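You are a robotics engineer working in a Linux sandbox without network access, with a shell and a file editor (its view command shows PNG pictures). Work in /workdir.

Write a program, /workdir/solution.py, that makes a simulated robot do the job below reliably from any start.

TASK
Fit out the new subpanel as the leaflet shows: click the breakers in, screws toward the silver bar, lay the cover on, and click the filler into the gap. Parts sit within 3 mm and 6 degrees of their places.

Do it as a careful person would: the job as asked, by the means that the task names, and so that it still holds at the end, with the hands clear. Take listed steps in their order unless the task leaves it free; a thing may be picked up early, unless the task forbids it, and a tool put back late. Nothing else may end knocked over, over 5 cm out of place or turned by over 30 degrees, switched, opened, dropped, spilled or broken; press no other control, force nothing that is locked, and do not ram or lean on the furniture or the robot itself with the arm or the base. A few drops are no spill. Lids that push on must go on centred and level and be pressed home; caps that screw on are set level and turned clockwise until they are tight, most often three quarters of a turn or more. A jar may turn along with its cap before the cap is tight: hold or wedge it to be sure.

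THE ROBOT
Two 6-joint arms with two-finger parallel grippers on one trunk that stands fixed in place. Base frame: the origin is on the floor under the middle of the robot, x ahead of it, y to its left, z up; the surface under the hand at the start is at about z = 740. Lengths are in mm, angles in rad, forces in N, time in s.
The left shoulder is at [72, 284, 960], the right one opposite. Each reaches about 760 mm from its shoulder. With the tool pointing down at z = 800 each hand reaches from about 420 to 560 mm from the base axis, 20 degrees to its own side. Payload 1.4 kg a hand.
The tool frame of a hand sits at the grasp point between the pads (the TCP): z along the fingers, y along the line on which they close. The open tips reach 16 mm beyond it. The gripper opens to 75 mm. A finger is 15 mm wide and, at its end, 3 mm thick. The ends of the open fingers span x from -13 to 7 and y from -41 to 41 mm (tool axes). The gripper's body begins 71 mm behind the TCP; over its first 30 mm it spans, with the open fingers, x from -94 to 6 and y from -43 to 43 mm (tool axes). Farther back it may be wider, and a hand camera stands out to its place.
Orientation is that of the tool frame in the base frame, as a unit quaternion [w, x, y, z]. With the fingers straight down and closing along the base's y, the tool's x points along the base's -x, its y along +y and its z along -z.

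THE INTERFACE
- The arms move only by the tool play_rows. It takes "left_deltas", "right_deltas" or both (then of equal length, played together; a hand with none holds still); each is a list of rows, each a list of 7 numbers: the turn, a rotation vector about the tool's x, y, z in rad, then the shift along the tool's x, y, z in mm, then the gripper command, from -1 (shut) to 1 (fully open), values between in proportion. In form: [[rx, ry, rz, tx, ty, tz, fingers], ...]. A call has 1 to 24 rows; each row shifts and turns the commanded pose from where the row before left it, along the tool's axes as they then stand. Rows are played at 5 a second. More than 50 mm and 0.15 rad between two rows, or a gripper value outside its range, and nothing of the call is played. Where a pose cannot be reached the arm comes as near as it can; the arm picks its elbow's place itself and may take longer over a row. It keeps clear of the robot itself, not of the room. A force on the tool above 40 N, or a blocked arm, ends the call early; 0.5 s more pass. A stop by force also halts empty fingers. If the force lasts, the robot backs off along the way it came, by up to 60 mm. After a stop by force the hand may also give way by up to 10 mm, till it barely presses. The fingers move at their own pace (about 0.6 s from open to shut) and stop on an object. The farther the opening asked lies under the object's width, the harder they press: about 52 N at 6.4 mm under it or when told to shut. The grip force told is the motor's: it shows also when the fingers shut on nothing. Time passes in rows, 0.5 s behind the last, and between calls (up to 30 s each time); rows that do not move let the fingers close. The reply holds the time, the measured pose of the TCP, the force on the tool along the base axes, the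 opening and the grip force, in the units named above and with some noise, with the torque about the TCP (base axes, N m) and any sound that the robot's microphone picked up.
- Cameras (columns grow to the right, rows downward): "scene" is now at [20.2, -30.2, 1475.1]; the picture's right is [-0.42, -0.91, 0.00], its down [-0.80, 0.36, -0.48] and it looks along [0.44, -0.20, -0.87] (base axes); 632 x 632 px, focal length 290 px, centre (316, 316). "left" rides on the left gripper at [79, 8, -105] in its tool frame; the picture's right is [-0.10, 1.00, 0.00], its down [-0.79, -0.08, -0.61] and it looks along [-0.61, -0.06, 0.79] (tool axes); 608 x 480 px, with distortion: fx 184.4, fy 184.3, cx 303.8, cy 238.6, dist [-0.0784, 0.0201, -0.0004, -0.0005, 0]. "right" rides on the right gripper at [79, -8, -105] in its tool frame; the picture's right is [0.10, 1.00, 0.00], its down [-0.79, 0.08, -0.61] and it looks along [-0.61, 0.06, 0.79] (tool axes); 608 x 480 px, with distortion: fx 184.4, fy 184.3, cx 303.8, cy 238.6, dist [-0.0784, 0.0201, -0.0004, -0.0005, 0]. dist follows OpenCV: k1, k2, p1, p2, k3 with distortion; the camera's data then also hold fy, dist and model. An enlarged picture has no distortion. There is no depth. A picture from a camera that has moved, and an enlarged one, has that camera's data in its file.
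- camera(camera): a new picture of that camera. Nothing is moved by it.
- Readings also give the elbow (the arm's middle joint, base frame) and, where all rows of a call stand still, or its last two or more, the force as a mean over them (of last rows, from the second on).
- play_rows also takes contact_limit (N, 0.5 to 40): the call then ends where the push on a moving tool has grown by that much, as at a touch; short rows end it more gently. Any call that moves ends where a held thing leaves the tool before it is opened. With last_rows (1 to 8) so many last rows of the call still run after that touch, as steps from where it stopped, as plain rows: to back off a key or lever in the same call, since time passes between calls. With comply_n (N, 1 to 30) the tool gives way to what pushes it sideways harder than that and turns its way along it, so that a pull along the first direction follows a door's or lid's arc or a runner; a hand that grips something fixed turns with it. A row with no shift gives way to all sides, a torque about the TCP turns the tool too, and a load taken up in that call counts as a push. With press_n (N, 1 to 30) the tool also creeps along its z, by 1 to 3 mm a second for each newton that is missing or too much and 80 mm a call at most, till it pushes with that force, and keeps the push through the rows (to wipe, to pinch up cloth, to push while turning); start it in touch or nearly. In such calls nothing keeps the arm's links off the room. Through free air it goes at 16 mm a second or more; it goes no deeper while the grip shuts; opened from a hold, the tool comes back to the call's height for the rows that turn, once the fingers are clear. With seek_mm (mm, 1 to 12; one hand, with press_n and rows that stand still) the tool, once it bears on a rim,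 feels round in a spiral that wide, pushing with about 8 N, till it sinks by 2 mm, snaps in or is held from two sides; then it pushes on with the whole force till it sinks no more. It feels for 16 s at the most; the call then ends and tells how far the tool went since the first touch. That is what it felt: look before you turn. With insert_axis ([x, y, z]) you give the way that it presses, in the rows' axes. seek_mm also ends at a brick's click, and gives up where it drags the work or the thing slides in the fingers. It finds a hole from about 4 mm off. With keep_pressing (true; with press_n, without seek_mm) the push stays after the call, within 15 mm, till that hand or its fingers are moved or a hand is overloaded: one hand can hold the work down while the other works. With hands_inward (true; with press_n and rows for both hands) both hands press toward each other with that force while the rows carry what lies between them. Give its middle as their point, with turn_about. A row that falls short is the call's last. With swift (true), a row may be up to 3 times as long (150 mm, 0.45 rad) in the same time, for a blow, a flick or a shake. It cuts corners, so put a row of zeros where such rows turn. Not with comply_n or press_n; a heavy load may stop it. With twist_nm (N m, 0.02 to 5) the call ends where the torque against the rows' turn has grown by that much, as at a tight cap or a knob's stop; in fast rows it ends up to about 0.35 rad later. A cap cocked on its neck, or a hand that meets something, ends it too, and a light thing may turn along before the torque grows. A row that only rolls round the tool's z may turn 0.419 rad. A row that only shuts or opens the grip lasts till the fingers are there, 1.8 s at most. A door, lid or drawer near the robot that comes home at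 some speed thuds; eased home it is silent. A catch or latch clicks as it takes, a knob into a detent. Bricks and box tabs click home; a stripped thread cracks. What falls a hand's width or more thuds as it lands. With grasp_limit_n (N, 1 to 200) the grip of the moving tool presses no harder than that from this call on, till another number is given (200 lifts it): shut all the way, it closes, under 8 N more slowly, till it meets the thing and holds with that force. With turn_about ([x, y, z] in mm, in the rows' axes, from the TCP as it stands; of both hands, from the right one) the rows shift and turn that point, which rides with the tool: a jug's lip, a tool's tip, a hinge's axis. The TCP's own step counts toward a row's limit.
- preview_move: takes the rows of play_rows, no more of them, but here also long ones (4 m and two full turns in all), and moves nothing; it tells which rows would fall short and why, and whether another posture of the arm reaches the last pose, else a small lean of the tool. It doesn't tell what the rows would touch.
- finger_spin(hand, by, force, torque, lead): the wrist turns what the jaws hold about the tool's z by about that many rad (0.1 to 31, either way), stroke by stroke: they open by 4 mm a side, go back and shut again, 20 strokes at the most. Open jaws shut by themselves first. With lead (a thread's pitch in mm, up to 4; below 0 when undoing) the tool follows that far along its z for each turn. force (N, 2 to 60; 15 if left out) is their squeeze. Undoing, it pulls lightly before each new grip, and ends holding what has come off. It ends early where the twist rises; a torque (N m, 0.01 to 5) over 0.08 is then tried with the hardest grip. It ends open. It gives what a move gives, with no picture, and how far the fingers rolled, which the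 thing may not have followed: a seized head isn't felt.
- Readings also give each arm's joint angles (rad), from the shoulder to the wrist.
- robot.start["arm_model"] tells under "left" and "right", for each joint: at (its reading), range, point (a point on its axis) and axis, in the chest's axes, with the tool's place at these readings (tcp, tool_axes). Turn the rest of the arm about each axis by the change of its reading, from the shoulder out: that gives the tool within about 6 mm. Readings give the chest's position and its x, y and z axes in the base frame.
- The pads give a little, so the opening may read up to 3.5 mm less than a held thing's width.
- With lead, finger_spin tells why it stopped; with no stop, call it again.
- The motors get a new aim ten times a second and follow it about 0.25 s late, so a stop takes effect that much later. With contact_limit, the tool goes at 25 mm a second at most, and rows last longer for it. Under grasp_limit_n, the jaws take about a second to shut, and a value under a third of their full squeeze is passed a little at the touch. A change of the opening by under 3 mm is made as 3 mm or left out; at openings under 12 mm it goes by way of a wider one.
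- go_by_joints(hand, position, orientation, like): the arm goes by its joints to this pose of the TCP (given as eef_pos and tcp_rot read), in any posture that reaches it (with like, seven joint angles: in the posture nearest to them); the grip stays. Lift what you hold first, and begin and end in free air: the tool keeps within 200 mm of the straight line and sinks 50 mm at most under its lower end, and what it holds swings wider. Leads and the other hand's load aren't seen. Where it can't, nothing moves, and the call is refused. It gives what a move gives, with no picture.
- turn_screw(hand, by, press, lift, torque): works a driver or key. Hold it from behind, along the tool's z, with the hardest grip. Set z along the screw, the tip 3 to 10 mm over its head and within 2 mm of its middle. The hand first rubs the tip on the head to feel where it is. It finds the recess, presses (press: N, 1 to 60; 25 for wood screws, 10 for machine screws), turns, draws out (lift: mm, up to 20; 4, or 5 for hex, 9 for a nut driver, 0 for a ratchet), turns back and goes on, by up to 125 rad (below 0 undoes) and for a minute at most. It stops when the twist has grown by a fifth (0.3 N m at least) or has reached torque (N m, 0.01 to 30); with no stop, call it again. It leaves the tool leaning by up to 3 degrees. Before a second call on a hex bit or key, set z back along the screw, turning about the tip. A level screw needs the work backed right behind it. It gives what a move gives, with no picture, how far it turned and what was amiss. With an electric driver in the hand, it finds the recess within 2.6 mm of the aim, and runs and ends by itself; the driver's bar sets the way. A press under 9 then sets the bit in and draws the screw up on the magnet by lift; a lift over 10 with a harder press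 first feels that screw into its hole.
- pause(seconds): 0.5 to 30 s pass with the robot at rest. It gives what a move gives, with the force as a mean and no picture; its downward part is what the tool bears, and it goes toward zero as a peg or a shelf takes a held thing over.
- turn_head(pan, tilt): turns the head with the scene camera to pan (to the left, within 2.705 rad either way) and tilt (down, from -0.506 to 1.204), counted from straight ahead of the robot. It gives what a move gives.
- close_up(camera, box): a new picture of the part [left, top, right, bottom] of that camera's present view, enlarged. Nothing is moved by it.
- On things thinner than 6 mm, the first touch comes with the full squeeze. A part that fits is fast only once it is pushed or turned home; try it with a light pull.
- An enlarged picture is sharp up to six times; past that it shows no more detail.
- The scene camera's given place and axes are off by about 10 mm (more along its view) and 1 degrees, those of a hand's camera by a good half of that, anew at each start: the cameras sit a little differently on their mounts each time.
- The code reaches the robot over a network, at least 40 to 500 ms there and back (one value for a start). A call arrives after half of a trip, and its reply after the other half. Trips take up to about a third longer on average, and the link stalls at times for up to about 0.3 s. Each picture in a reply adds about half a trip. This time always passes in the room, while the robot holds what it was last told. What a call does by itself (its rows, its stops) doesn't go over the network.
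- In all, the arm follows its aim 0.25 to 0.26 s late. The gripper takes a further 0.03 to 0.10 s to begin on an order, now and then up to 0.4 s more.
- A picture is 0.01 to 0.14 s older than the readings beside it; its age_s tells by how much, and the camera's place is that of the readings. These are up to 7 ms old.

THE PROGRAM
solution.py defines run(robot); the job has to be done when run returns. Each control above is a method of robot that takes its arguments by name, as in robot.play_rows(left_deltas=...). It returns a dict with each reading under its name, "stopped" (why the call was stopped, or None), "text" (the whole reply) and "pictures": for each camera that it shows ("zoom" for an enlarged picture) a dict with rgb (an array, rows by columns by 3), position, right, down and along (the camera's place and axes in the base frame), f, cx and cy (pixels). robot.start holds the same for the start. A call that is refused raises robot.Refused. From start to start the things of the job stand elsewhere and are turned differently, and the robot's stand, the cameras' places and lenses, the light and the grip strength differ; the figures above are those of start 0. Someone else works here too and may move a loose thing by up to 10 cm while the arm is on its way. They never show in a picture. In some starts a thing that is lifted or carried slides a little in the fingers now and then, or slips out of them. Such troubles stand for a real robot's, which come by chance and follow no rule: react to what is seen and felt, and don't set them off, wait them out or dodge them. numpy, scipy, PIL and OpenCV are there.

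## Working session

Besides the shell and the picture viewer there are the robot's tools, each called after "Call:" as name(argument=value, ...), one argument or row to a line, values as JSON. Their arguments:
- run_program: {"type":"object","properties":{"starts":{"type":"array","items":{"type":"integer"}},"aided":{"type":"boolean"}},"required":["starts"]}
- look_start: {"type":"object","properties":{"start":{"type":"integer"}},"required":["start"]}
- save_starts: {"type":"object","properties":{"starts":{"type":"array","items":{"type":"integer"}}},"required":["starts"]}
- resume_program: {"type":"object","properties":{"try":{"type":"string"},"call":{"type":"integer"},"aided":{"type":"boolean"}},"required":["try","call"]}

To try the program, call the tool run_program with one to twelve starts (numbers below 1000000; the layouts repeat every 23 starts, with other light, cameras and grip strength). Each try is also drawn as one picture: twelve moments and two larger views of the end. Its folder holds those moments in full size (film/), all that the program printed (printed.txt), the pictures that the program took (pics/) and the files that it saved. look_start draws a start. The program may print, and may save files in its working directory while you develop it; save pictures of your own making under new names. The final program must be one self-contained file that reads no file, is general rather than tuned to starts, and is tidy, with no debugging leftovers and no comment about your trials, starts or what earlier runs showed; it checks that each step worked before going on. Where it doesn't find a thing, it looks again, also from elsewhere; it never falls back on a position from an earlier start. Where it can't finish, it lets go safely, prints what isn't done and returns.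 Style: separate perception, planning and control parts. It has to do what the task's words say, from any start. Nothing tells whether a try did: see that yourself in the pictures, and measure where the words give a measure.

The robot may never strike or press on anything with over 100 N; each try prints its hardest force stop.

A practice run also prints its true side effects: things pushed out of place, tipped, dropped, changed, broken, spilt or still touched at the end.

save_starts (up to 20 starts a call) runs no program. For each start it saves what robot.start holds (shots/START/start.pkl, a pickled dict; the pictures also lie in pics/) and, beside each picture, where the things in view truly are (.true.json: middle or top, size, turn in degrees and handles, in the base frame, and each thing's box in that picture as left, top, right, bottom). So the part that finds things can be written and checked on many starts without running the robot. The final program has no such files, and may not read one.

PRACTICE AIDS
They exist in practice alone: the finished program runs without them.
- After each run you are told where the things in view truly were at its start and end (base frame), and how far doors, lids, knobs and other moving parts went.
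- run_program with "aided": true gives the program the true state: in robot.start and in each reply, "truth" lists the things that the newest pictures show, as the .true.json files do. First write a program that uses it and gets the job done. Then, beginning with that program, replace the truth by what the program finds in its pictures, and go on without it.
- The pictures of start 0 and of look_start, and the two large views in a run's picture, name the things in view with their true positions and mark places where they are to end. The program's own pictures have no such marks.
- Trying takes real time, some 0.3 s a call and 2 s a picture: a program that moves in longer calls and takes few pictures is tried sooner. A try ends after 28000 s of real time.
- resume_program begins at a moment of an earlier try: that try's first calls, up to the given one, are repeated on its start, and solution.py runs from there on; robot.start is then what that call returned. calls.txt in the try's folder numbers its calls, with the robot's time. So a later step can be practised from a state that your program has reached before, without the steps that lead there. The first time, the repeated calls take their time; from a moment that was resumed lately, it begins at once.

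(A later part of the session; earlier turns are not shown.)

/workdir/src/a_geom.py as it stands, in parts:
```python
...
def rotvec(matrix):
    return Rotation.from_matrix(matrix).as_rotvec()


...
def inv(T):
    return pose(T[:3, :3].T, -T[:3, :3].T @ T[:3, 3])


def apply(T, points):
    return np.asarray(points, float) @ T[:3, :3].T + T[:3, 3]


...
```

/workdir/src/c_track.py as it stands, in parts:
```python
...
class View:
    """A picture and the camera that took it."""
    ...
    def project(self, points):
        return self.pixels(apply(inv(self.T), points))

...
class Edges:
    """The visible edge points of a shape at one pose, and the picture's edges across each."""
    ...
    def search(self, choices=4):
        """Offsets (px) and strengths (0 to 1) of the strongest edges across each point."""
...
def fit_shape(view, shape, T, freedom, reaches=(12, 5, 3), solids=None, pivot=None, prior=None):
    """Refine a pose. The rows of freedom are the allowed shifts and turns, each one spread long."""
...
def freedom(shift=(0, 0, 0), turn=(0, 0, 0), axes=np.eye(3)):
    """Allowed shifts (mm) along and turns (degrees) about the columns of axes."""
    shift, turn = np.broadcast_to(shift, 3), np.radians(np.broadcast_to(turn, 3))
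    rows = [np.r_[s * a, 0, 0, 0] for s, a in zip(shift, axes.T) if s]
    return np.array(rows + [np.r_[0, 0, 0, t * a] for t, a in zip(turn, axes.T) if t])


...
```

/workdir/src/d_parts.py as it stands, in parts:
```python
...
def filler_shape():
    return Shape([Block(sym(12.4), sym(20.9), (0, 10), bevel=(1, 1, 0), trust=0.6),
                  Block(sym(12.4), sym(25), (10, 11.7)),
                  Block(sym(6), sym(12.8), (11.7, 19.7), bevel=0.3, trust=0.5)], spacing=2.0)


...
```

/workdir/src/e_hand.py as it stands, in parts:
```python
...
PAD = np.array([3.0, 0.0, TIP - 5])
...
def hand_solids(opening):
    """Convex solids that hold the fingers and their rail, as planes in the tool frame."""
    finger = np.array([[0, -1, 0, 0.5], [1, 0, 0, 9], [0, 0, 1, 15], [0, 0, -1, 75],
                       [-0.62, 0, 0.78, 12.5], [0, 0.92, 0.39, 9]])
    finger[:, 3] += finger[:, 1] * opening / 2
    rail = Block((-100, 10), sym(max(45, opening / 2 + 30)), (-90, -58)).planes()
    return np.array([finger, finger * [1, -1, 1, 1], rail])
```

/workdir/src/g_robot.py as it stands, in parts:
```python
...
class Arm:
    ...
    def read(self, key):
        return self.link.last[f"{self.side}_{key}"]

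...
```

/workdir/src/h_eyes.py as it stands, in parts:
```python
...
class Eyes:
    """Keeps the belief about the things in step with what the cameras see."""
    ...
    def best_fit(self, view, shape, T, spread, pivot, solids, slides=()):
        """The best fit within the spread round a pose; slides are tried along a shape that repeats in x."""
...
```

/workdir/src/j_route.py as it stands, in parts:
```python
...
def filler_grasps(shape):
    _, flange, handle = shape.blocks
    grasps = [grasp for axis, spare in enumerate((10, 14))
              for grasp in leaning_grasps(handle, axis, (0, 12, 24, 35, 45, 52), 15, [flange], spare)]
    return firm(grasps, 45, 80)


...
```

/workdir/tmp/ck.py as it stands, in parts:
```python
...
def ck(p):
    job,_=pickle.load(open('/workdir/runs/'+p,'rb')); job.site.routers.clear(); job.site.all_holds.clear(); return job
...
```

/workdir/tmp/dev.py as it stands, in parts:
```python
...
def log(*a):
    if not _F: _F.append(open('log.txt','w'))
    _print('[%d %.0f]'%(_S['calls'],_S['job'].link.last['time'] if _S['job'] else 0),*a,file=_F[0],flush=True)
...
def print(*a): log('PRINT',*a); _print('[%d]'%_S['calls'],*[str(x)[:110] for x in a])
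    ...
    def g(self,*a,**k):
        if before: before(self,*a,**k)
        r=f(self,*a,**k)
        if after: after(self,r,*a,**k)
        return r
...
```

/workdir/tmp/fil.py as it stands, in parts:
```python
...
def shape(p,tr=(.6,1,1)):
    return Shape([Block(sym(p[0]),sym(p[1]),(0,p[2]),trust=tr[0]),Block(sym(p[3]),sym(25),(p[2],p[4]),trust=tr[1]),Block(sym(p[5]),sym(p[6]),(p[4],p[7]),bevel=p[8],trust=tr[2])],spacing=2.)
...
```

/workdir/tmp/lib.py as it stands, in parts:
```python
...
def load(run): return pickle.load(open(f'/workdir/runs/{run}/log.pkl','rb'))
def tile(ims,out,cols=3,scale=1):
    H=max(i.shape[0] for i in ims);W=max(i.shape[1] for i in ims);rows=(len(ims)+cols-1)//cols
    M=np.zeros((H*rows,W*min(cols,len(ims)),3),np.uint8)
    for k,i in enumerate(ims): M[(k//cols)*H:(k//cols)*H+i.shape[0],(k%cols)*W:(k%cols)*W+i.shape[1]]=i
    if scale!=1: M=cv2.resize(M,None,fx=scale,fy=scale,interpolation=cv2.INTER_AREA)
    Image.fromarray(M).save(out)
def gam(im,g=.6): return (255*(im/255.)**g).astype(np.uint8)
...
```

View /workdir/tmp/a.png

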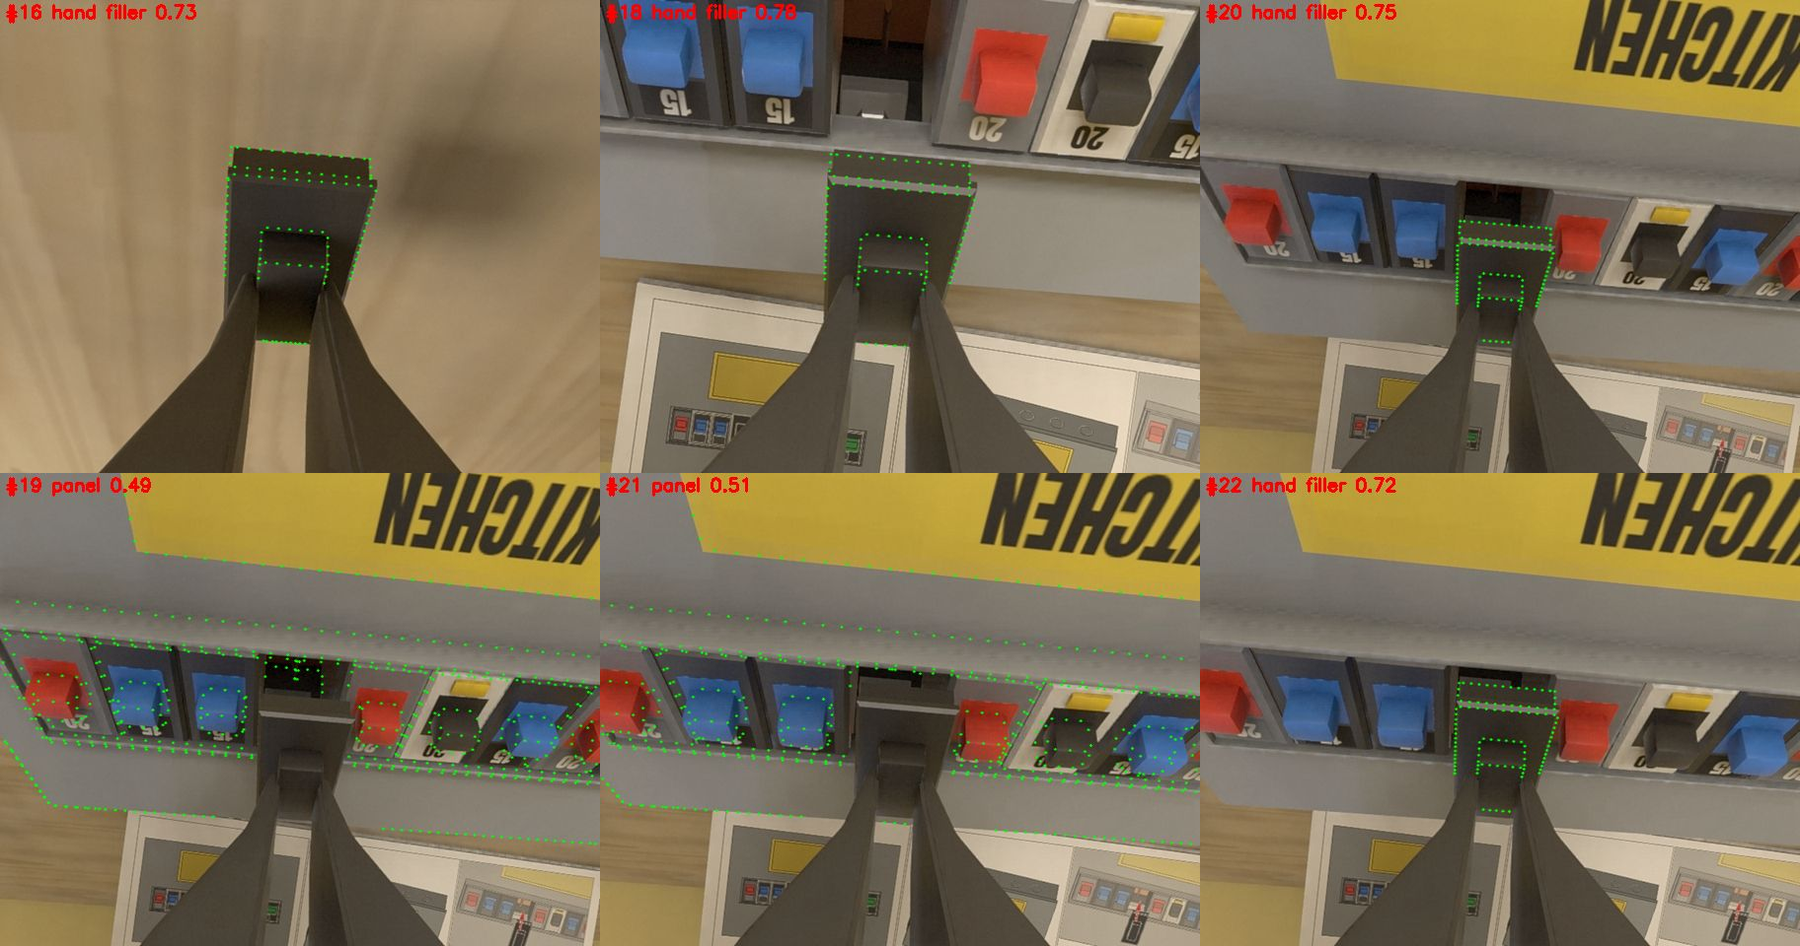

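```bash
cd /workdir && cat > tmp/st.py <<'E'
import glob,re,sys
for f in sorted(glob.glob('runs/0[4-9]*/log.txt')):
    L=open(f).read().split('\n'); on=False; out=[]; last=None
    for i,l in enumerate(L):
        if 'install' in l:
            on='filler' in l
            if on: out.append('\n'+f[5:16]+' '+' '.join(l.split()[-3::2])+' '+(last or ''))
        m=re.search(r'inhand #(\d+) sc (\S+).*off nominal \[(.*?)\] \[(.*?)\]',l)
        if m:
            last='%s(%s)'%(m[4].split()[1],m[2][2:])
            if on: out.append(last)
        if on and 'lowered' in l: out.append('L'+re.search(r'\[(.*?)\]',l.split('lowered')[1])[1].split()[2])
        if on and 'snap' in l: out.append('SNAP%s'%re.search(r'\[([^\[\]]*)\] [\d.]+$',l)[1].split(',')[2])
        if on and ('STEP' in l or 'pick' in l): on=False
    print(*out,end='')
E
python tmp/st.py | cut -c1-200; grep -n "^def fit_shape" -A48 src/c_track.py
```

```text
040_start8/ right N+0/78 -0.2(84)
042_start8/ right N+0/78 -0.2(84) 
042_start8/ right N+0/76 0.3(74) 
042_start8/ right N+0/78 0.1(73) 
042_start8/ right N+0/78 -0.4(85) 
042_start8/ right N+0/76 -0.1(87) -0.3(71) -0.7(74) 0.1(64) L3.5 SNAP 19.7
043_start9/ right N+0/66 -0.2(57) 
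043_start9/ right N-24/51 -0.2(74)
044_start9/ right N+0/66 -0.3(51)
045_start8/ right N+0/78 0.1(84)
046_start11 right N+35/77 0.7(88) 0.7(87) 1.8(83) 1.8(80) L1.4 SNAP 19.1
046_start23 right N-35/46 -0.2(76) -0.3(76) 0.(78) -0.1(73) L8.8 -0.2(75) -0.1(74) -0.1(73) L9.1 -0.3(73) -0.2(75) -0.1(73) L8.6 
046_start23 right N-35/46 -0.1(73) -0.2(76) 0.(77) 0.(74) L8.8 -0.1(76) 0.1(73) -0.(73) L8.1 -0.1(76) 0.(75) 0.(74) L8.5 
046_start23 right N-35/46 0.(74) -0.1(76) 0.1(74) 0.2(73) L8.3 0.1(77) 0.1(74) 0.1(74) L8.9 -0.(76) 0.(76) 0.1(76) L8.9 
046_start23 right N-35/46 0.1(76) 0.1(76) 0.3(76) 0.2(73) L8.7 0.2(76) 0.2(73) 0.3(72) L8.6 0.2(76) 0.3(77) 0.3(75) L8.7 0.3(80) 
046_start23 right N+0/78 -0.5(89) -0.6(70) -0.9(74) -0.7(77) L1.4 SNAP 17.8
046_start24 right N+24/50 0.3(80) -1.5(74) -2.8(73) -4.4(68) L0.6 SNAP 17.9
046_start25 right N+0/76 0.3(71) 0.2(70) 0.1(70) 0.1(72) L0.6 SNAP 14.3
046_start26 right N-12/60 -0.9(66) -1.(77) -1.(70) -0.9(72) L0.8 SNAP 13.7
046_start28 right N+0/78 -0.1(80) -0.3(68) 0.(71) -0.2(75) L9.9 0.2(63) -0.2(71) 0.3(75) L2.3 SNAP 19.8
046_start31 right N+0/78 0.7(85) -0.2(68) -1.3(71) -0.2(72) L1.5 SNAP 11.7
046_start32 right N+12/56 -0.(57) 3.3(49) 3.4(49) 7.4(56) L2.4 SNAP 21.5
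054_start23 right N-35/46 0.2(77) 0.1(77) 0.5(78) 0.2(72) L8.5 0.1(76) 0.3(76) 0.3(72) L0.7 SNAP 15.8
054_start27 right N+0/76 -0.1(79) 0.(84) -0.4(70) -0.5(72) L2.3 SNAP 16.3
054_start28 right N+0/78 -0.2(81) -0.4(66) -0.8(70) -0.7(73) L2.1 SNAP 17.1
054_start30 right N+24/50 1.5(68) -1.1(77) -2.(68) -5.3(73) L5.4 0.9(79) 0.4(77) 0.6(70) L0.8 SNAP 33.3
054_start33 right N-35/45 -2.9(72) -3.7(71) -3.8(72) -0.9(71) L1. SNAP 15.4
054_start34 right N+35/45 -3.(67) -3.9(64) 0.3(71) 1.(70) L0.9 SNAP 22.1
054_start49 right N+12/54 -0.8(73) 6.1(67) 5.5(69) 5.6(72) L0.7 SNAP 24.8
056_start29 right N-35/46 -4.(67) -3.7(63) -4.3(74) -5.4(68) L5.6 0.5(74) 1.1(78) 0.7(73) L1. SNAP 23.7 SNAP 2.7
065_start16 right N-12/60 0.4(73) -0.9(78) -0.8(74) -0.9(64) L1.5 SNAP 18.8
065_start17 right N-24/51 1.(66) -0.9(71) -0.7(66) 
065_start17 right N-24/51 -0.7(66) -4.8(72) -5.3(73) -5.3(67) L8. -5.(75) 
065_start17 right N-24/51 -5.(75) -4.9(77) -4.9(75) -4.8(62) L3. SNAP 24.2 SNAP -1.1
065_start19 right N-12/60 0.4(70) 0.3(72) -0.9(72) -1.1(74) L10.3 1.3(70) 1.5(71) 1.8(71) L1. SNAP 17.4
065_start5/ right N+0/78 0.1(72) -0.2(60) -0.7(72) -1.1(67) L3.1 SNAP 14.3
069_start40 right N-24/51 0.6(73) -1.4(78) -5.4(75) -5.8(72) L6.3 -5.5(80) -5.4(77) -5.8(69) L1.4 SNAP 14.9
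070_start52 right N-12/60 -0.9(63) -0.8(73) -0.9(74) -0.9(69) L2.8 SNAP 16.2
290:def fit_shape(view, shape, T, freedom, reaches=(12, 5, 3), solids=None, pivot=None, prior=None):
291-    """Refine a pose. The rows of freedom are the allowed shifts and turns, each one spread long."""
292-    prior = T if prior is None else prior
293-    pivot = apply(prior, shape.middle) if pivot is None else pivot
294-    place = lambda x: nudged(prior, x @ freedom, pivot)
295-    x = np.linalg.lstsq(freedom.T, twist_between(prior, T, pivot), rcond=None)[0]
296-    identity = np.eye(len(x))
297-    for reach in reaches:
298-        edges = Edges(view, shape, place(x), reach, solids)
299-        if edges.weights.sum() < 4:
300-            return Fit(prior, 0 * x, identity)
301-        found, strength = edges.search()
302-        J = np.stack([edges.offsets(place(x + 1e-2 * e)) / 1e-2 for e in identity], 1)
303-        weights = edges.weights * EDGE_WORTH
304-        start = x.copy()
305-        for width in np.geomspace(0.55 * reach, max(0.2 * reach, 0.7), 7):
306-            miss = found - (J @ (x - start))[:, None]
307-            belief = strength * np.exp(-0.5 * (miss / width) ** 2)
308-            share = belief / (belief.sum(1, keepdims=True) + 0.15) * weights[:, None] / min(width, 2) ** 2
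309-            information = (J.T * share.sum(1)) @ J + identity
310-            x = x + np.linalg.solve(information, J.T @ (share * miss).sum(1) - x)
311-    miss = found - (J @ (x - start))[:, None]
312-    support = (strength * np.exp(-0.5 * (miss / 1.3) ** 2)).max(1) * edges.weights
313-    met, sought = ((edges.across.T * w) @ edges.across for w in (support, edges.weights))
314-    least = np.linalg.eigvals(np.linalg.solve(sought + np.eye(2), met)).real.min()
315-    whole = shape.trust.sum()
316-    return Fit(place(x), x, information, support.sum() / whole, edges.weights.sum() / whole, least)
317-
318-
319-def freedom(shift=(0, 0, 0), turn=(0, 0, 0), axes=np.eye(3)):
320-    """Allowed shifts (mm) along and turns (degrees) about the columns of axes."""
321-    shift, turn = np.broadcast_to(shift, 3), np.radians(np.broadcast_to(turn, 3))
322-    rows = [np.r_[s * a, 0, 0, 0] for s, a in zip(shift, axes.T) if s]
323-    return np.array(rows + [np.r_[0, 0, 0, t * a] for t, a in zip(turn, axes.T) if t])
324-
325-
326-class EdgeMaps:
327-    """A shrunk picture's edges by direction, to try many poses quickly. The last map counts against any edge."""
328-
329-    BINS = 12
330-
331-    def __init__(self, view, shrink):
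332-        self.view, self.shrink = view, shrink
333-        small = blurred(view.tone, 0.35 * shrink)[::shrink, ::shrink]
334-        dx, dy = cv2.Sobel(small, -1, 1, 0) / 4, cv2.Sobel(small, -1, 0, 1) / 4
335-        xx, yy, xy = (dx * dx).sum(2), (dy * dy).sum(2), (dx * dy).sum(2)
336-        power = np.hypot(xx - yy, 2 * xy)
337-        direction = np.arctan2(2 * xy, xx - yy)
338-        strength = power / (power + 0.2 ** 2)
```

```bash
cd /workdir && ls runs/069_start40/pics | head -80 | tr '\n' ' '; echo; head -5 runs/069_start40/calls.txt; grep -c . runs/069_start40/calls.txt; grep close_up runs/069_start40/calls.txt | tail -16; cat runs/069_start40/pics/$(ls runs/069_start40/pics | grep -v true | grep json | tail -1); cat tmp/ck.py; cat tmp/lib.py; grep -n "^class View" -A50 src/c_track.py; grep -n "^class Fit" -A22 src/c_track.py; ls runs/054_start30 | grep ck; ls runs/054_start30/pics | wc -l
```

```text
1101_zoom.json 1101_zoom.png 1102_zoom.json 1102_zoom.png 1103_zoom.json 1103_zoom.png 1104_zoom.json 1104_zoom.png 1105_zoom.json 1105_zoom.png 1106_zoom.json 1106_zoom.png 1107_zoom.json 1107_zoom.png 1108_zoom.json 1108_zoom.png 1109_scene.json 1109_scene.png 1110_scene.json 1110_scene.png 1111_zoom.json 1111_zoom.png 1114_zoom.json 1114_zoom.png 1115_zoom.json 1115_zoom.png 1117_zoom.json 1117_zoom.png 1122_zoom.json 1122_zoom.png 1123_zoom.json 1123_zoom.png 1126_zoom.json 1126_zoom.png 1129_zoom.json 1129_zoom.png 1132_zoom.json 1132_zoom.png 1135_zoom.json 1135_zoom.png 1138_zoom.json 1138_zoom.png 1141_zoom.json 1141_zoom.png 1145_zoom.json 1145_zoom.png 1153_zoom.json 1153_zoom.png 1156_zoom.json 1156_zoom.png 1157_zoom.json 1157_zoom.png 1162_zoom.json 1162_zoom.png 1168_zoom.json 1168_zoom.png 1179_zoom.json 1179_zoom.png 1180_zoom.json 1180_zoom.png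 1186_zoom.json 1186_zoom.png 1191_zoom.json 1191_zoom.png 
1 5.3 s play_rows
2 9.6 s play_rows
3 10.9 s turn_head
4 11.0 s close_up
5 11.3 s close_up
1160
1065 1460.9 s close_up
1068 1468.0 s close_up
1071 1478.0 s close_up
1074 1484.1 s close_up
1077 1493.9 s close_up
1080 1499.8 s close_up
1084 1503.3 s close_up
1091 1510.7 s close_up
1094 1518.1 s close_up
1095 1519.1 s close_up
1100 1524.1 s close_up
1106 1529.8 s close_up
1117 1540.3 s close_up
1118 1541.2 s close_up
1124 1547.1 s close_up
1129 1552.3 s close_up
{"position": [435.0, -124.4, 910.3], "right": [-0.1576, 0.9857, -0.0595], "down": [0.3685, 0.1146, 0.9225], "along": [0.9162, 0.1234, -0.3813], "f": 496.8, "cx": 292.4, "cy": 378.0, "age_s": 0.017}import types,sys,pickle
exec(open('/workdir/tmp/lib.py').read())
m=types.ModuleType('sol'); m.__dict__.update(globals()); sys.modules['sol']=m
def ck(p):
    job,_=pickle.load(open('/workdir/runs/'+p,'rb')); job.site.routers.clear(); job.site.all_holds.clear(); return job
Site.top_grip=0.5
for _f in ('a_geom','b_kin','c_track','d_parts','e_hand','e2_colour','f_belief','h_eyes','k_survey','k2_hunt','i_plan','j_route','l_push','m_site','g_robot','n_skills','o_job'): exec(open(f'/workdir/src/{_f}.py').read())
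import pickle,json,time,sys,glob
from PIL import Image
np.set_printoptions(precision=2,suppress=True,linewidth=200)
def quat_R(q): return Rotation.from_quat([q[1],q[2],q[3],q[0]]).as_matrix()
def load(run): return pickle.load(open(f'/workdir/runs/{run}/log.pkl','rb'))
def tile(ims,out,cols=3,scale=1):
    H=max(i.shape[0] for i in ims);W=max(i.shape[1] for i in ims);rows=(len(ims)+cols-1)//cols
    M=np.zeros((H*rows,W*min(cols,len(ims)),3),np.uint8)
    for k,i in enumerate(ims): M[(k//cols)*H:(k//cols)*H+i.shape[0],(k%cols)*W:(k%cols)*W+i.shape[1]]=i
    if scale!=1: M=cv2.resize(M,None,fx=scale,fy=scale,interpolation=cv2.INTER_AREA)
    Image.fromarray(M).save(out)
def gam(im,g=.6): return (255*(im/255.)**g).astype(np.uint8)
def draw(view,shape,T,im=None,col=(0,255,0),solids=None,scale=1,g=.7):
    if im is None: im=cv2.resize(gam(view.rgb,g),None,fx=scale,fy=scale,interpolation=cv2.INTER_CUBIC)
    e=Edges(view,shape,T,3,solids)
    for p in e.pixels: cv2.circle(im,tuple(np.round(((p+.5)*scale-.5)*16).astype(int)),10,col,-1,cv2.LINE_AA,4)
    return im
def truth_pose(t): return pose(rot_z(t['yaw']),[t['centre'][0],t['centre'][1],740])
def calibrate(view,mount,opening):
    v=view; v.T=mount; sh=finger_outline(opening); em=EdgeMaps(v,3)
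    c=em.best_shifts(sh,[pose(None,mount[:3,2]*d) for d in range(-15,16,3)],70)
    f=max((fit_shape(v,sh,T,freedom(5,.5),(8,4,3),pivot=mount[:3,3],prior=np.eye(4)) for s,T in c[:3]),key=lambda f:f.score)
    return inv(f.T)@mount,f.score
8:class View:
9-    """A picture and the camera that took it."""
10-
11-    def __init__(self, picture, T=None):
12-        self.rgb = picture["rgb"]
13-        self.height, self.width = self.rgb.shape[:2]
14-        self.f = np.array([picture["f"], picture.get("fy", picture["f"])], float)
15-        self.centre = np.array([picture["cx"], picture["cy"]], float) - 0.5
16-        self.dist = np.array(picture.get("dist", np.zeros(5)), float)
17-        u, _, vt = np.linalg.svd(np.stack([picture[k] for k in ("right", "down", "along")], 1))
18-        self.told = pose(u @ vt, picture["position"])
19-        self.T = self.told if T is None else T
20-        self.tone = blurred(np.log(self.rgb.astype(np.float32) + 24), 0.7)
21-
22-    def pixels(self, local):
23-        """Pixels of points given in the camera's own frame."""
24-        xy = local[..., :2] / np.maximum(local[..., 2:], 1e-3)
25-        if self.dist.any():
26-            k1, k2, p1, p2, _ = self.dist
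27-            x, y = xy[..., 0], xy[..., 1]
28-            r2 = x * x + y * y
29-            scale = 1 + k1 * r2 + k2 * r2 * r2
30-            xy = np.stack([x * scale + 2 * p1 * x * y + p2 * (r2 + 2 * x * x),
31-                           y * scale + p1 * (r2 + 2 * y * y) + 2 * p2 * x * y], -1)
32-        return xy * self.f + self.centre
33-
34-    def project(self, points):
35-        return self.pixels(apply(inv(self.T), points))
36-
37-    def inside(self, pixels, margin=2):
38-        return ((pixels >= margin) & (pixels <= np.array([self.width, self.height]) - 1 - margin)).all(-1)
39-
40-    def on_plane(self, pixels, height):
41-        """Where the rays through undistorted pixels meet a level plane."""
42-        xy = (np.asarray(pixels, float) - self.centre) / self.f
43-        rays = np.concatenate([xy, np.ones_like(xy[..., :1])], -1) @ self.T[:3, :3].T
44-        return self.T[:3, 3] + rays * (height - self.T[2, 3]) / rays[..., 2:]
45-
46-    def sample(self, image, pixels):
47-        flat = np.asarray(pixels, np.float32).reshape(-1, 2)
48-        rows = -(-len(flat) // 1024)
49-        grid = np.resize(flat, (max(rows, 1), 1024, 2))
50-        values = cv2.remap(image, grid, None, cv2.INTER_LINEAR, borderMode=cv2.BORDER_REPLICATE)
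51-        values = values.reshape(grid.shape[0] * 1024, -1)[:len(flat)]
52-        return values.reshape(np.shape(pixels)[:-1] + image.shape[2:])
53-
54-
55-class Block:
56-    """A box with edges bevelled along x, y, z. Trust weighs its edges in a fit; at 0 it only hides."""
57-
58-    def __init__(self, x, y, z, bevel=0.0, trust=1.0, frame=None):
280:class Fit:
281-    """A fitted pose, with the shares of edges that were sought and found. Quality needs them in every direction."""
282-
283-    def __init__(self, T, step, information, found=0.0, sought=1e-6, least=0.0):
284-        self.T, self.step, self.information = T, step, information
285-        self.found, self.sought, self.score = found, sought, found / sought
286-        self.merit = self.score - 0.004 * step @ step
287-        self.quality = min(self.score, 1.25 * least)
288-
289-
290-def fit_shape(view, shape, T, freedom, reaches=(12, 5, 3), solids=None, pivot=None, prior=None):
291-    """Refine a pose. The rows of freedom are the allowed shifts and turns, each one spread long."""
292-    prior = T if prior is None else prior
293-    pivot = apply(prior, shape.middle) if pivot is None else pivot
294-    place = lambda x: nudged(prior, x @ freedom, pivot)
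295-    x = np.linalg.lstsq(freedom.T, twist_between(prior, T, pivot), rcond=None)[0]
296-    identity = np.eye(len(x))
297-    for reach in reaches:
298-        edges = Edges(view, shape, place(x), reach, solids)
299-        if edges.weights.sum() < 4:
300-            return Fit(prior, 0 * x, identity)
301-        found, strength = edges.search()
302-        J = np.stack([edges.offsets(place(x + 1e-2 * e)) / 1e-2 for e in identity], 1)
ck_choose_order.pkl
ck_clear_hands.pkl
ck_fit_breaker1.5.pkl
ck_fit_breaker10.pkl
ck_fit_breaker3.pkl
ck_fit_breaker4.pkl
ck_fit_breaker5.pkl
ck_fit_breaker6.pkl
ck_fit_breaker8.pkl
ck_fit_breaker9.pkl
ck_fit_filler.pkl
ck_lay_cover.pkl
ck_make_panel_handy.pkl
ck_prepare.pkl
532
```

```bash
cd /workdir && cat > tmp/fds.py <<'E'
exec(open('/workdir/tmp/ck.py').read())
import re,os
def desc(g):
    if abs(g.T[0,1])>.9 and g.width>20: return 'W%s/%d'%(g.T[1:3,2].round(1),g.area)
    d=g.T[:3,2]; return ('N%+.0f'%np.degrees(np.arctan2(-d[0]-d[1],-d[2])) if g.width<51 else 'H')+'/%d'%g.area
G=filler_grasps(filler_shape()); D=[]
th=lambda im:cv2.resize(im,(24,18),interpolation=cv2.INTER_AREA).astype(float)
for f in sorted(glob.glob('runs/0[4-9]*/log.txt')):
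    d=os.path.dirname(f); txt=open(f).read()
    if 'install right filler' not in txt or not glob.glob(d+'/n*.jpg') or not os.path.isdir(d+'/pics') or d<'runs/046': continue
    try: job=ck(d[5:]+'/ck_fit_filler.pkl')
    except Exception as e: print(d,e); continue
    pics=sorted(glob.glob(d+'/pics/*zoom.png'),key=lambda p:int(os.path.basename(p).split('_')[0]))[-90:]
    T=[th(gam(np.array(Image.open(p).convert('RGB')),.7)) for p in pics]
    seq=None; gapv=11
    for l in txt.split('\n'):
        m=re.search(r'pick (\w+) (.*) (\S+/\d+) \[',l)
        if m:
            seq=dict(run=d[5:],side=m[1],desc=m[3],items=[],mount=job.arms[m[1]=='right'].mount) if m[2]=='filler' else None
            if seq: D.append(seq)
        m=re.search(r'opening 0 -> (\S+)',l)
        if m: gapv=float(m[1])
        m=re.search(r'inhand #(\d+) sc (\S+).*off nominal \[(.*?)\] \[(.*?)\]',l)
        if m and seq and os.path.exists(d+'/n%03d.jpg'%int(m[1])):
            t=th(cv2.imread(d+'/n%03d.jpg'%int(m[1]))[:,:,::-1]); e=[np.abs(t-x).mean() for x in T]; k=int(np.argmin(e))
            if e[k]<4: seq['items'].append((pics[k],gapv,np.array(m[3].split(),float),np.array(m[4].split(),float)))
        if seq and 'bear' in l and seq['items']: seq=None
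D=[s for s in D if s['items']]
for s in D:
    c=[g for g in G if desc(g)==s['desc']]
    if not c: s['grasp']=None; continue
    p,gp,dt,dr=s['items'][0]; v=View(dict(json.load(open(p[:-3]+'json')),rgb=np.array(Image.open(p).convert('RGB')))); v.T=s['mount']
    sc=[fit_shape(v,filler_shape(),inv(g.T),freedom(1,1),(8,4,3),hand_solids(gp)).score for g in c]
    s['grasp']=c[int(np.argmax(sc))].T
    print(s['run'],s['desc'],len(s['items']),np.round(sc,2))
pickle.dump([s for s in D if s['grasp'] is not None],open('tmp/fds.pkl','wb'))
E
time python tmp/fds.py
```

```text
runs/046_start11 [Errno 2] No such file or directory: '/workdir/runs/046_start11/ck_fit_filler.pkl'
runs/046_start23 [Errno 2] No such file or directory: '/workdir/runs/046_start23/ck_fit_filler.pkl'
runs/046_start24 [Errno 2] No such file or directory: '/workdir/runs/046_start24/ck_fit_filler.pkl'
runs/046_start25 [Errno 2] No such file or directory: '/workdir/runs/046_start25/ck_fit_filler.pkl'
runs/046_start26 [Errno 2] No such file or directory: '/workdir/runs/046_start26/ck_fit_filler.pkl'
runs/046_start28 [Errno 2] No such file or directory: '/workdir/runs/046_start28/ck_fit_filler.pkl'
runs/046_start31 [Errno 2] No such file or directory: '/workdir/runs/046_start31/ck_fit_filler.pkl'
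runs/046_start32 [Errno 2] No such file or directory: '/workdir/runs/046_start32/ck_fit_filler.pkl'
054_start23 N-35/46 4 [0.76]
054_start27 N+45/49 2 [0.54]
054_start27 N+0/76 4 [0.79]
054_start28 N+45/49 2 [0.55]
054_start28 N+0/78 4 [0.81]
054_start30 N+12/56 2 [0.63]
054_start30 N+24/50 4 [0.63]
054_start33 N-35/45 4 [0.68]
054_start34 N+35/45 4 [0.13 0.63]
054_start49 N+12/54 4 [0.73]
056_start29 N-35/46 4 [0.55]
065_start16 N+35/77 2 [0.91]
065_start16 N-12/60 4 [0.73]
065_start17 N-24/51 6 [0.59]
065_start19 N-12/60 4 [0.7]
065_start5 N+45/49 2 [0.62]
065_start5 N+0/78 4 [0.72]
069_start40 N-24/51 4 [0.73]
070_start52 N+45/49 2 [0.66]
070_start52 N-12/60 4 [0.62]
real	0m20.996s
user	0m19.693s
sys	0m1.035s
```

```bash
cd /workdir && cat > tmp/fev.py <<'E'
exec(open('/workdir/tmp/lib.py').read())
D=pickle.load(open('tmp/fds.pkl','rb'))
def view_of(s,p):
    v=View(dict(json.load(open(p[:-3]+'json')),rgb=np.array(Image.open(p).convert('RGB')))); v.T=s['mount']; return v
eyes=Eyes(None,[])
def seq(s,shape,pitch):
    hold=inv(s['grasp']); out=[]
    for p,gp,_,_ in s['items']:
        v=view_of(s,p)
        fit=eyes.best_fit(v,shape,hold,freedom((2,.4,2),(1,pitch,1)),PAD,hand_solids(gp)); hold=fit.T
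        E=inv(s['grasp'])@inv(hold); out.append((np.degrees(rotvec(E[:3,:3]))[1],fit.score,(inv(inv(s['grasp']))@hold)[:3,3],hold))
    return out
if __name__=='__main__':
  for s in D:
    a,b=seq(s,filler_shape(),3),seq(s,filler_shape(),.1)
    print(s['run'],s['desc'].ljust(8),' | '.join('%5.1f %.2f/%.2f'%(x[0],x[1],y[1]) for x,y in zip(a,b)),a[-1][2].round(1),b[-1][2].round(1))
E
time python tmp/fev.py
```

```text
054_start23 N-35/46    0.2 0.77/0.76 |   0.1 0.77/0.77 |   0.5 0.78/0.77 |   0.2 0.72/0.72 [ 0.2 -1.   0.2] [ 0.2 -1.2  0.2]
054_start27 N+45/49    0.9 0.70/0.69 |   0.7 0.74/0.73 [ 0.1  2.8 -0.3] [ 0.2  3.2 -0.4]
054_start27 N+0/76    -0.1 0.79/0.79 |   0.0 0.84/0.84 |  -0.0 0.70/0.70 |  -0.4 0.72/0.70 [ 0.  -1.6  0.4] [-0.  -1.1  0. ]
054_start28 N+45/49    0.4 0.69/0.69 |   1.0 0.69/0.68 [ 0.1  3.  -0. ] [ 0.2  3.4 -0.3]
054_start28 N+0/78    -0.2 0.81/0.81 |  -0.4 0.66/0.66 |  -0.7 0.70/0.69 |   5.5 0.77/0.73 [-0.1  2.1  2.1] [-0.   0.3  1.1]
054_start30 N+12/56    3.0 0.64/0.62 |   3.2 0.62/0.68 [ 0.8  0.5 -1.6] [-0.5 -0.1  0.1]
054_start30 N+24/50   -4.6 0.69/0.69 |  -4.9 0.78/0.73 |  -5.9 0.74/0.69 |  -6.2 0.74/0.69 [ 0.2  3.4 -1.5] [ 0.2 -1.4 -2.3]
054_start33 N-35/45   -3.0 0.72/0.68 |  -3.7 0.71/0.65 |  -3.8 0.72/0.73 |  -0.9 0.69/0.68 [ 2.2  0.1 -0.5] [ 2.2 -0.  -0.3]
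054_start34 N+35/45   -3.1 0.68/0.60 |  -3.9 0.64/0.64 |   0.3 0.71/0.71 |   1.2 0.68/0.66 [-0.6  0.1 -1.5] [ 0.7  0.2 -1.3]
054_start49 N+12/54   -0.8 0.73/0.72 |   6.1 0.67/0.64 |   5.5 0.69/0.61 |   5.6 0.72/0.61 [-3.  -0.4 -1.7] [-0.9 -0.3 -1.5]
056_start29 N-35/46   -3.9 0.67/0.65 |  -3.7 0.63/0.63 |  -4.3 0.74/0.72 |  -5.4 0.68/0.70 [-0.7 -4.4 -1.8] [-0.7  0.1 -1.7]
065_start16 N+35/77   -0.2 0.91/0.91 |   0.1 0.91/0.91 [-0.1  0.9 -0.5] [-0.1  0.9 -0.5]
065_start16 N-12/60    0.5 0.73/0.72 |  -0.9 0.78/0.74 |  -0.8 0.73/0.72 |  -0.9 0.63/0.61 [ 0.   0.8 -0.3] [-0.   1.8 -1. ]
065_start17 N-24/51   -4.1 0.63/0.60 |  -5.8 0.77/0.69 |  -5.9 0.70/0.66 |  -5.5 0.75/0.70 |  -5.1 0.72/0.68 |  -5.4 0.66/0.62 [ 0.2 -4.  -0.9] [ 0.1 -0.8 -0.7]
065_start19 N-12/60    0.4 0.70/0.69 |  -0.9 0.76/0.72 |  -0.8 0.72/0.70 |  -1.0 0.74/0.71 [-0.1  1.3 -0.7] [-0.2  2.2 -1.4]
065_start5 N+45/49   -0.2 0.64/0.64 |  -0.8 0.64/0.63 [-0.   1.8 -0.3] [-0.1  1.6 -0. ]
065_start5 N+0/78     0.1 0.72/0.72 |  -0.2 0.60/0.60 |  -0.7 0.72/0.71 |  -1.1 0.67/0.66 [-0.2  1.3  2. ] [-0.1  0.6  1.2]
069_start40 N-24/51    0.6 0.73/0.70 |  -1.4 0.78/0.74 |  -5.4 0.75/0.70 |  -5.8 0.72/0.72 [ 0.1 -0.8 -2. ] [ 0.   2.7 -1.9]
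070_start52 N+45/49   -0.4 0.67/0.66 |  -0.1 0.68/0.67 [-0.   1.6 -0.4] [-0.   1.6 -0.4]
070_start52 N-12/60    0.3 0.69/0.69 |  -0.8 0.73/0.70 |  -2.6 0.73/0.72 |  -4.8 0.74/0.68 [-0.2 -2.1 -1.8] [-0.4  0.3 -1.7]
real	0m8.809s
user	0m8.772s
sys	0m0.184s
```

```bash
cd /workdir && cat > tmp/fv.py <<'E'
__name__='x'; exec(open('/workdir/tmp/fev.py').read())
ims=[]
def crop(v,shape,T,gp,overlay=True):
    px=v.project(apply(T,shape.corners)); c=(px.min(0)+px.max(0))/2; h=np.ptp(px,axis=0).max()/2+12; S=600/(2*h)
    M=np.array([[S,0,300-S*c[0]],[0,S,300-S*c[1]]])
    g=np.clip((v.rgb/255.*2.2),0,1)**.8*255
    im=cv2.warpAffine(g.astype(np.uint8),M,(600,600),flags=cv2.INTER_CUBIC)
    if overlay:
        for p in Edges(v,shape,T,3,hand_solids(gp)).pixels: cv2.circle(im,tuple(np.round((M@[*p,1])*16).astype(int)),22,(0,255,0),-1,cv2.LINE_AA,4)
    return im
if len(sys.argv)>1:
  for a in sys.argv[1:]:
    i,k=map(int,a.split(':')); s=D[i]; sh=filler_shape(); r=seq(s,sh,.1); p,gp,_,_=s['items'][k]
    ims.append(crop(view_of(s,p),sh,r[k][3],gp))
  tile(ims,'tmp/a.png',3)
E
python tmp/fv.py 17:0 17:1 9:0 9:1 13:1 6:1
```

```text
(no output)
```

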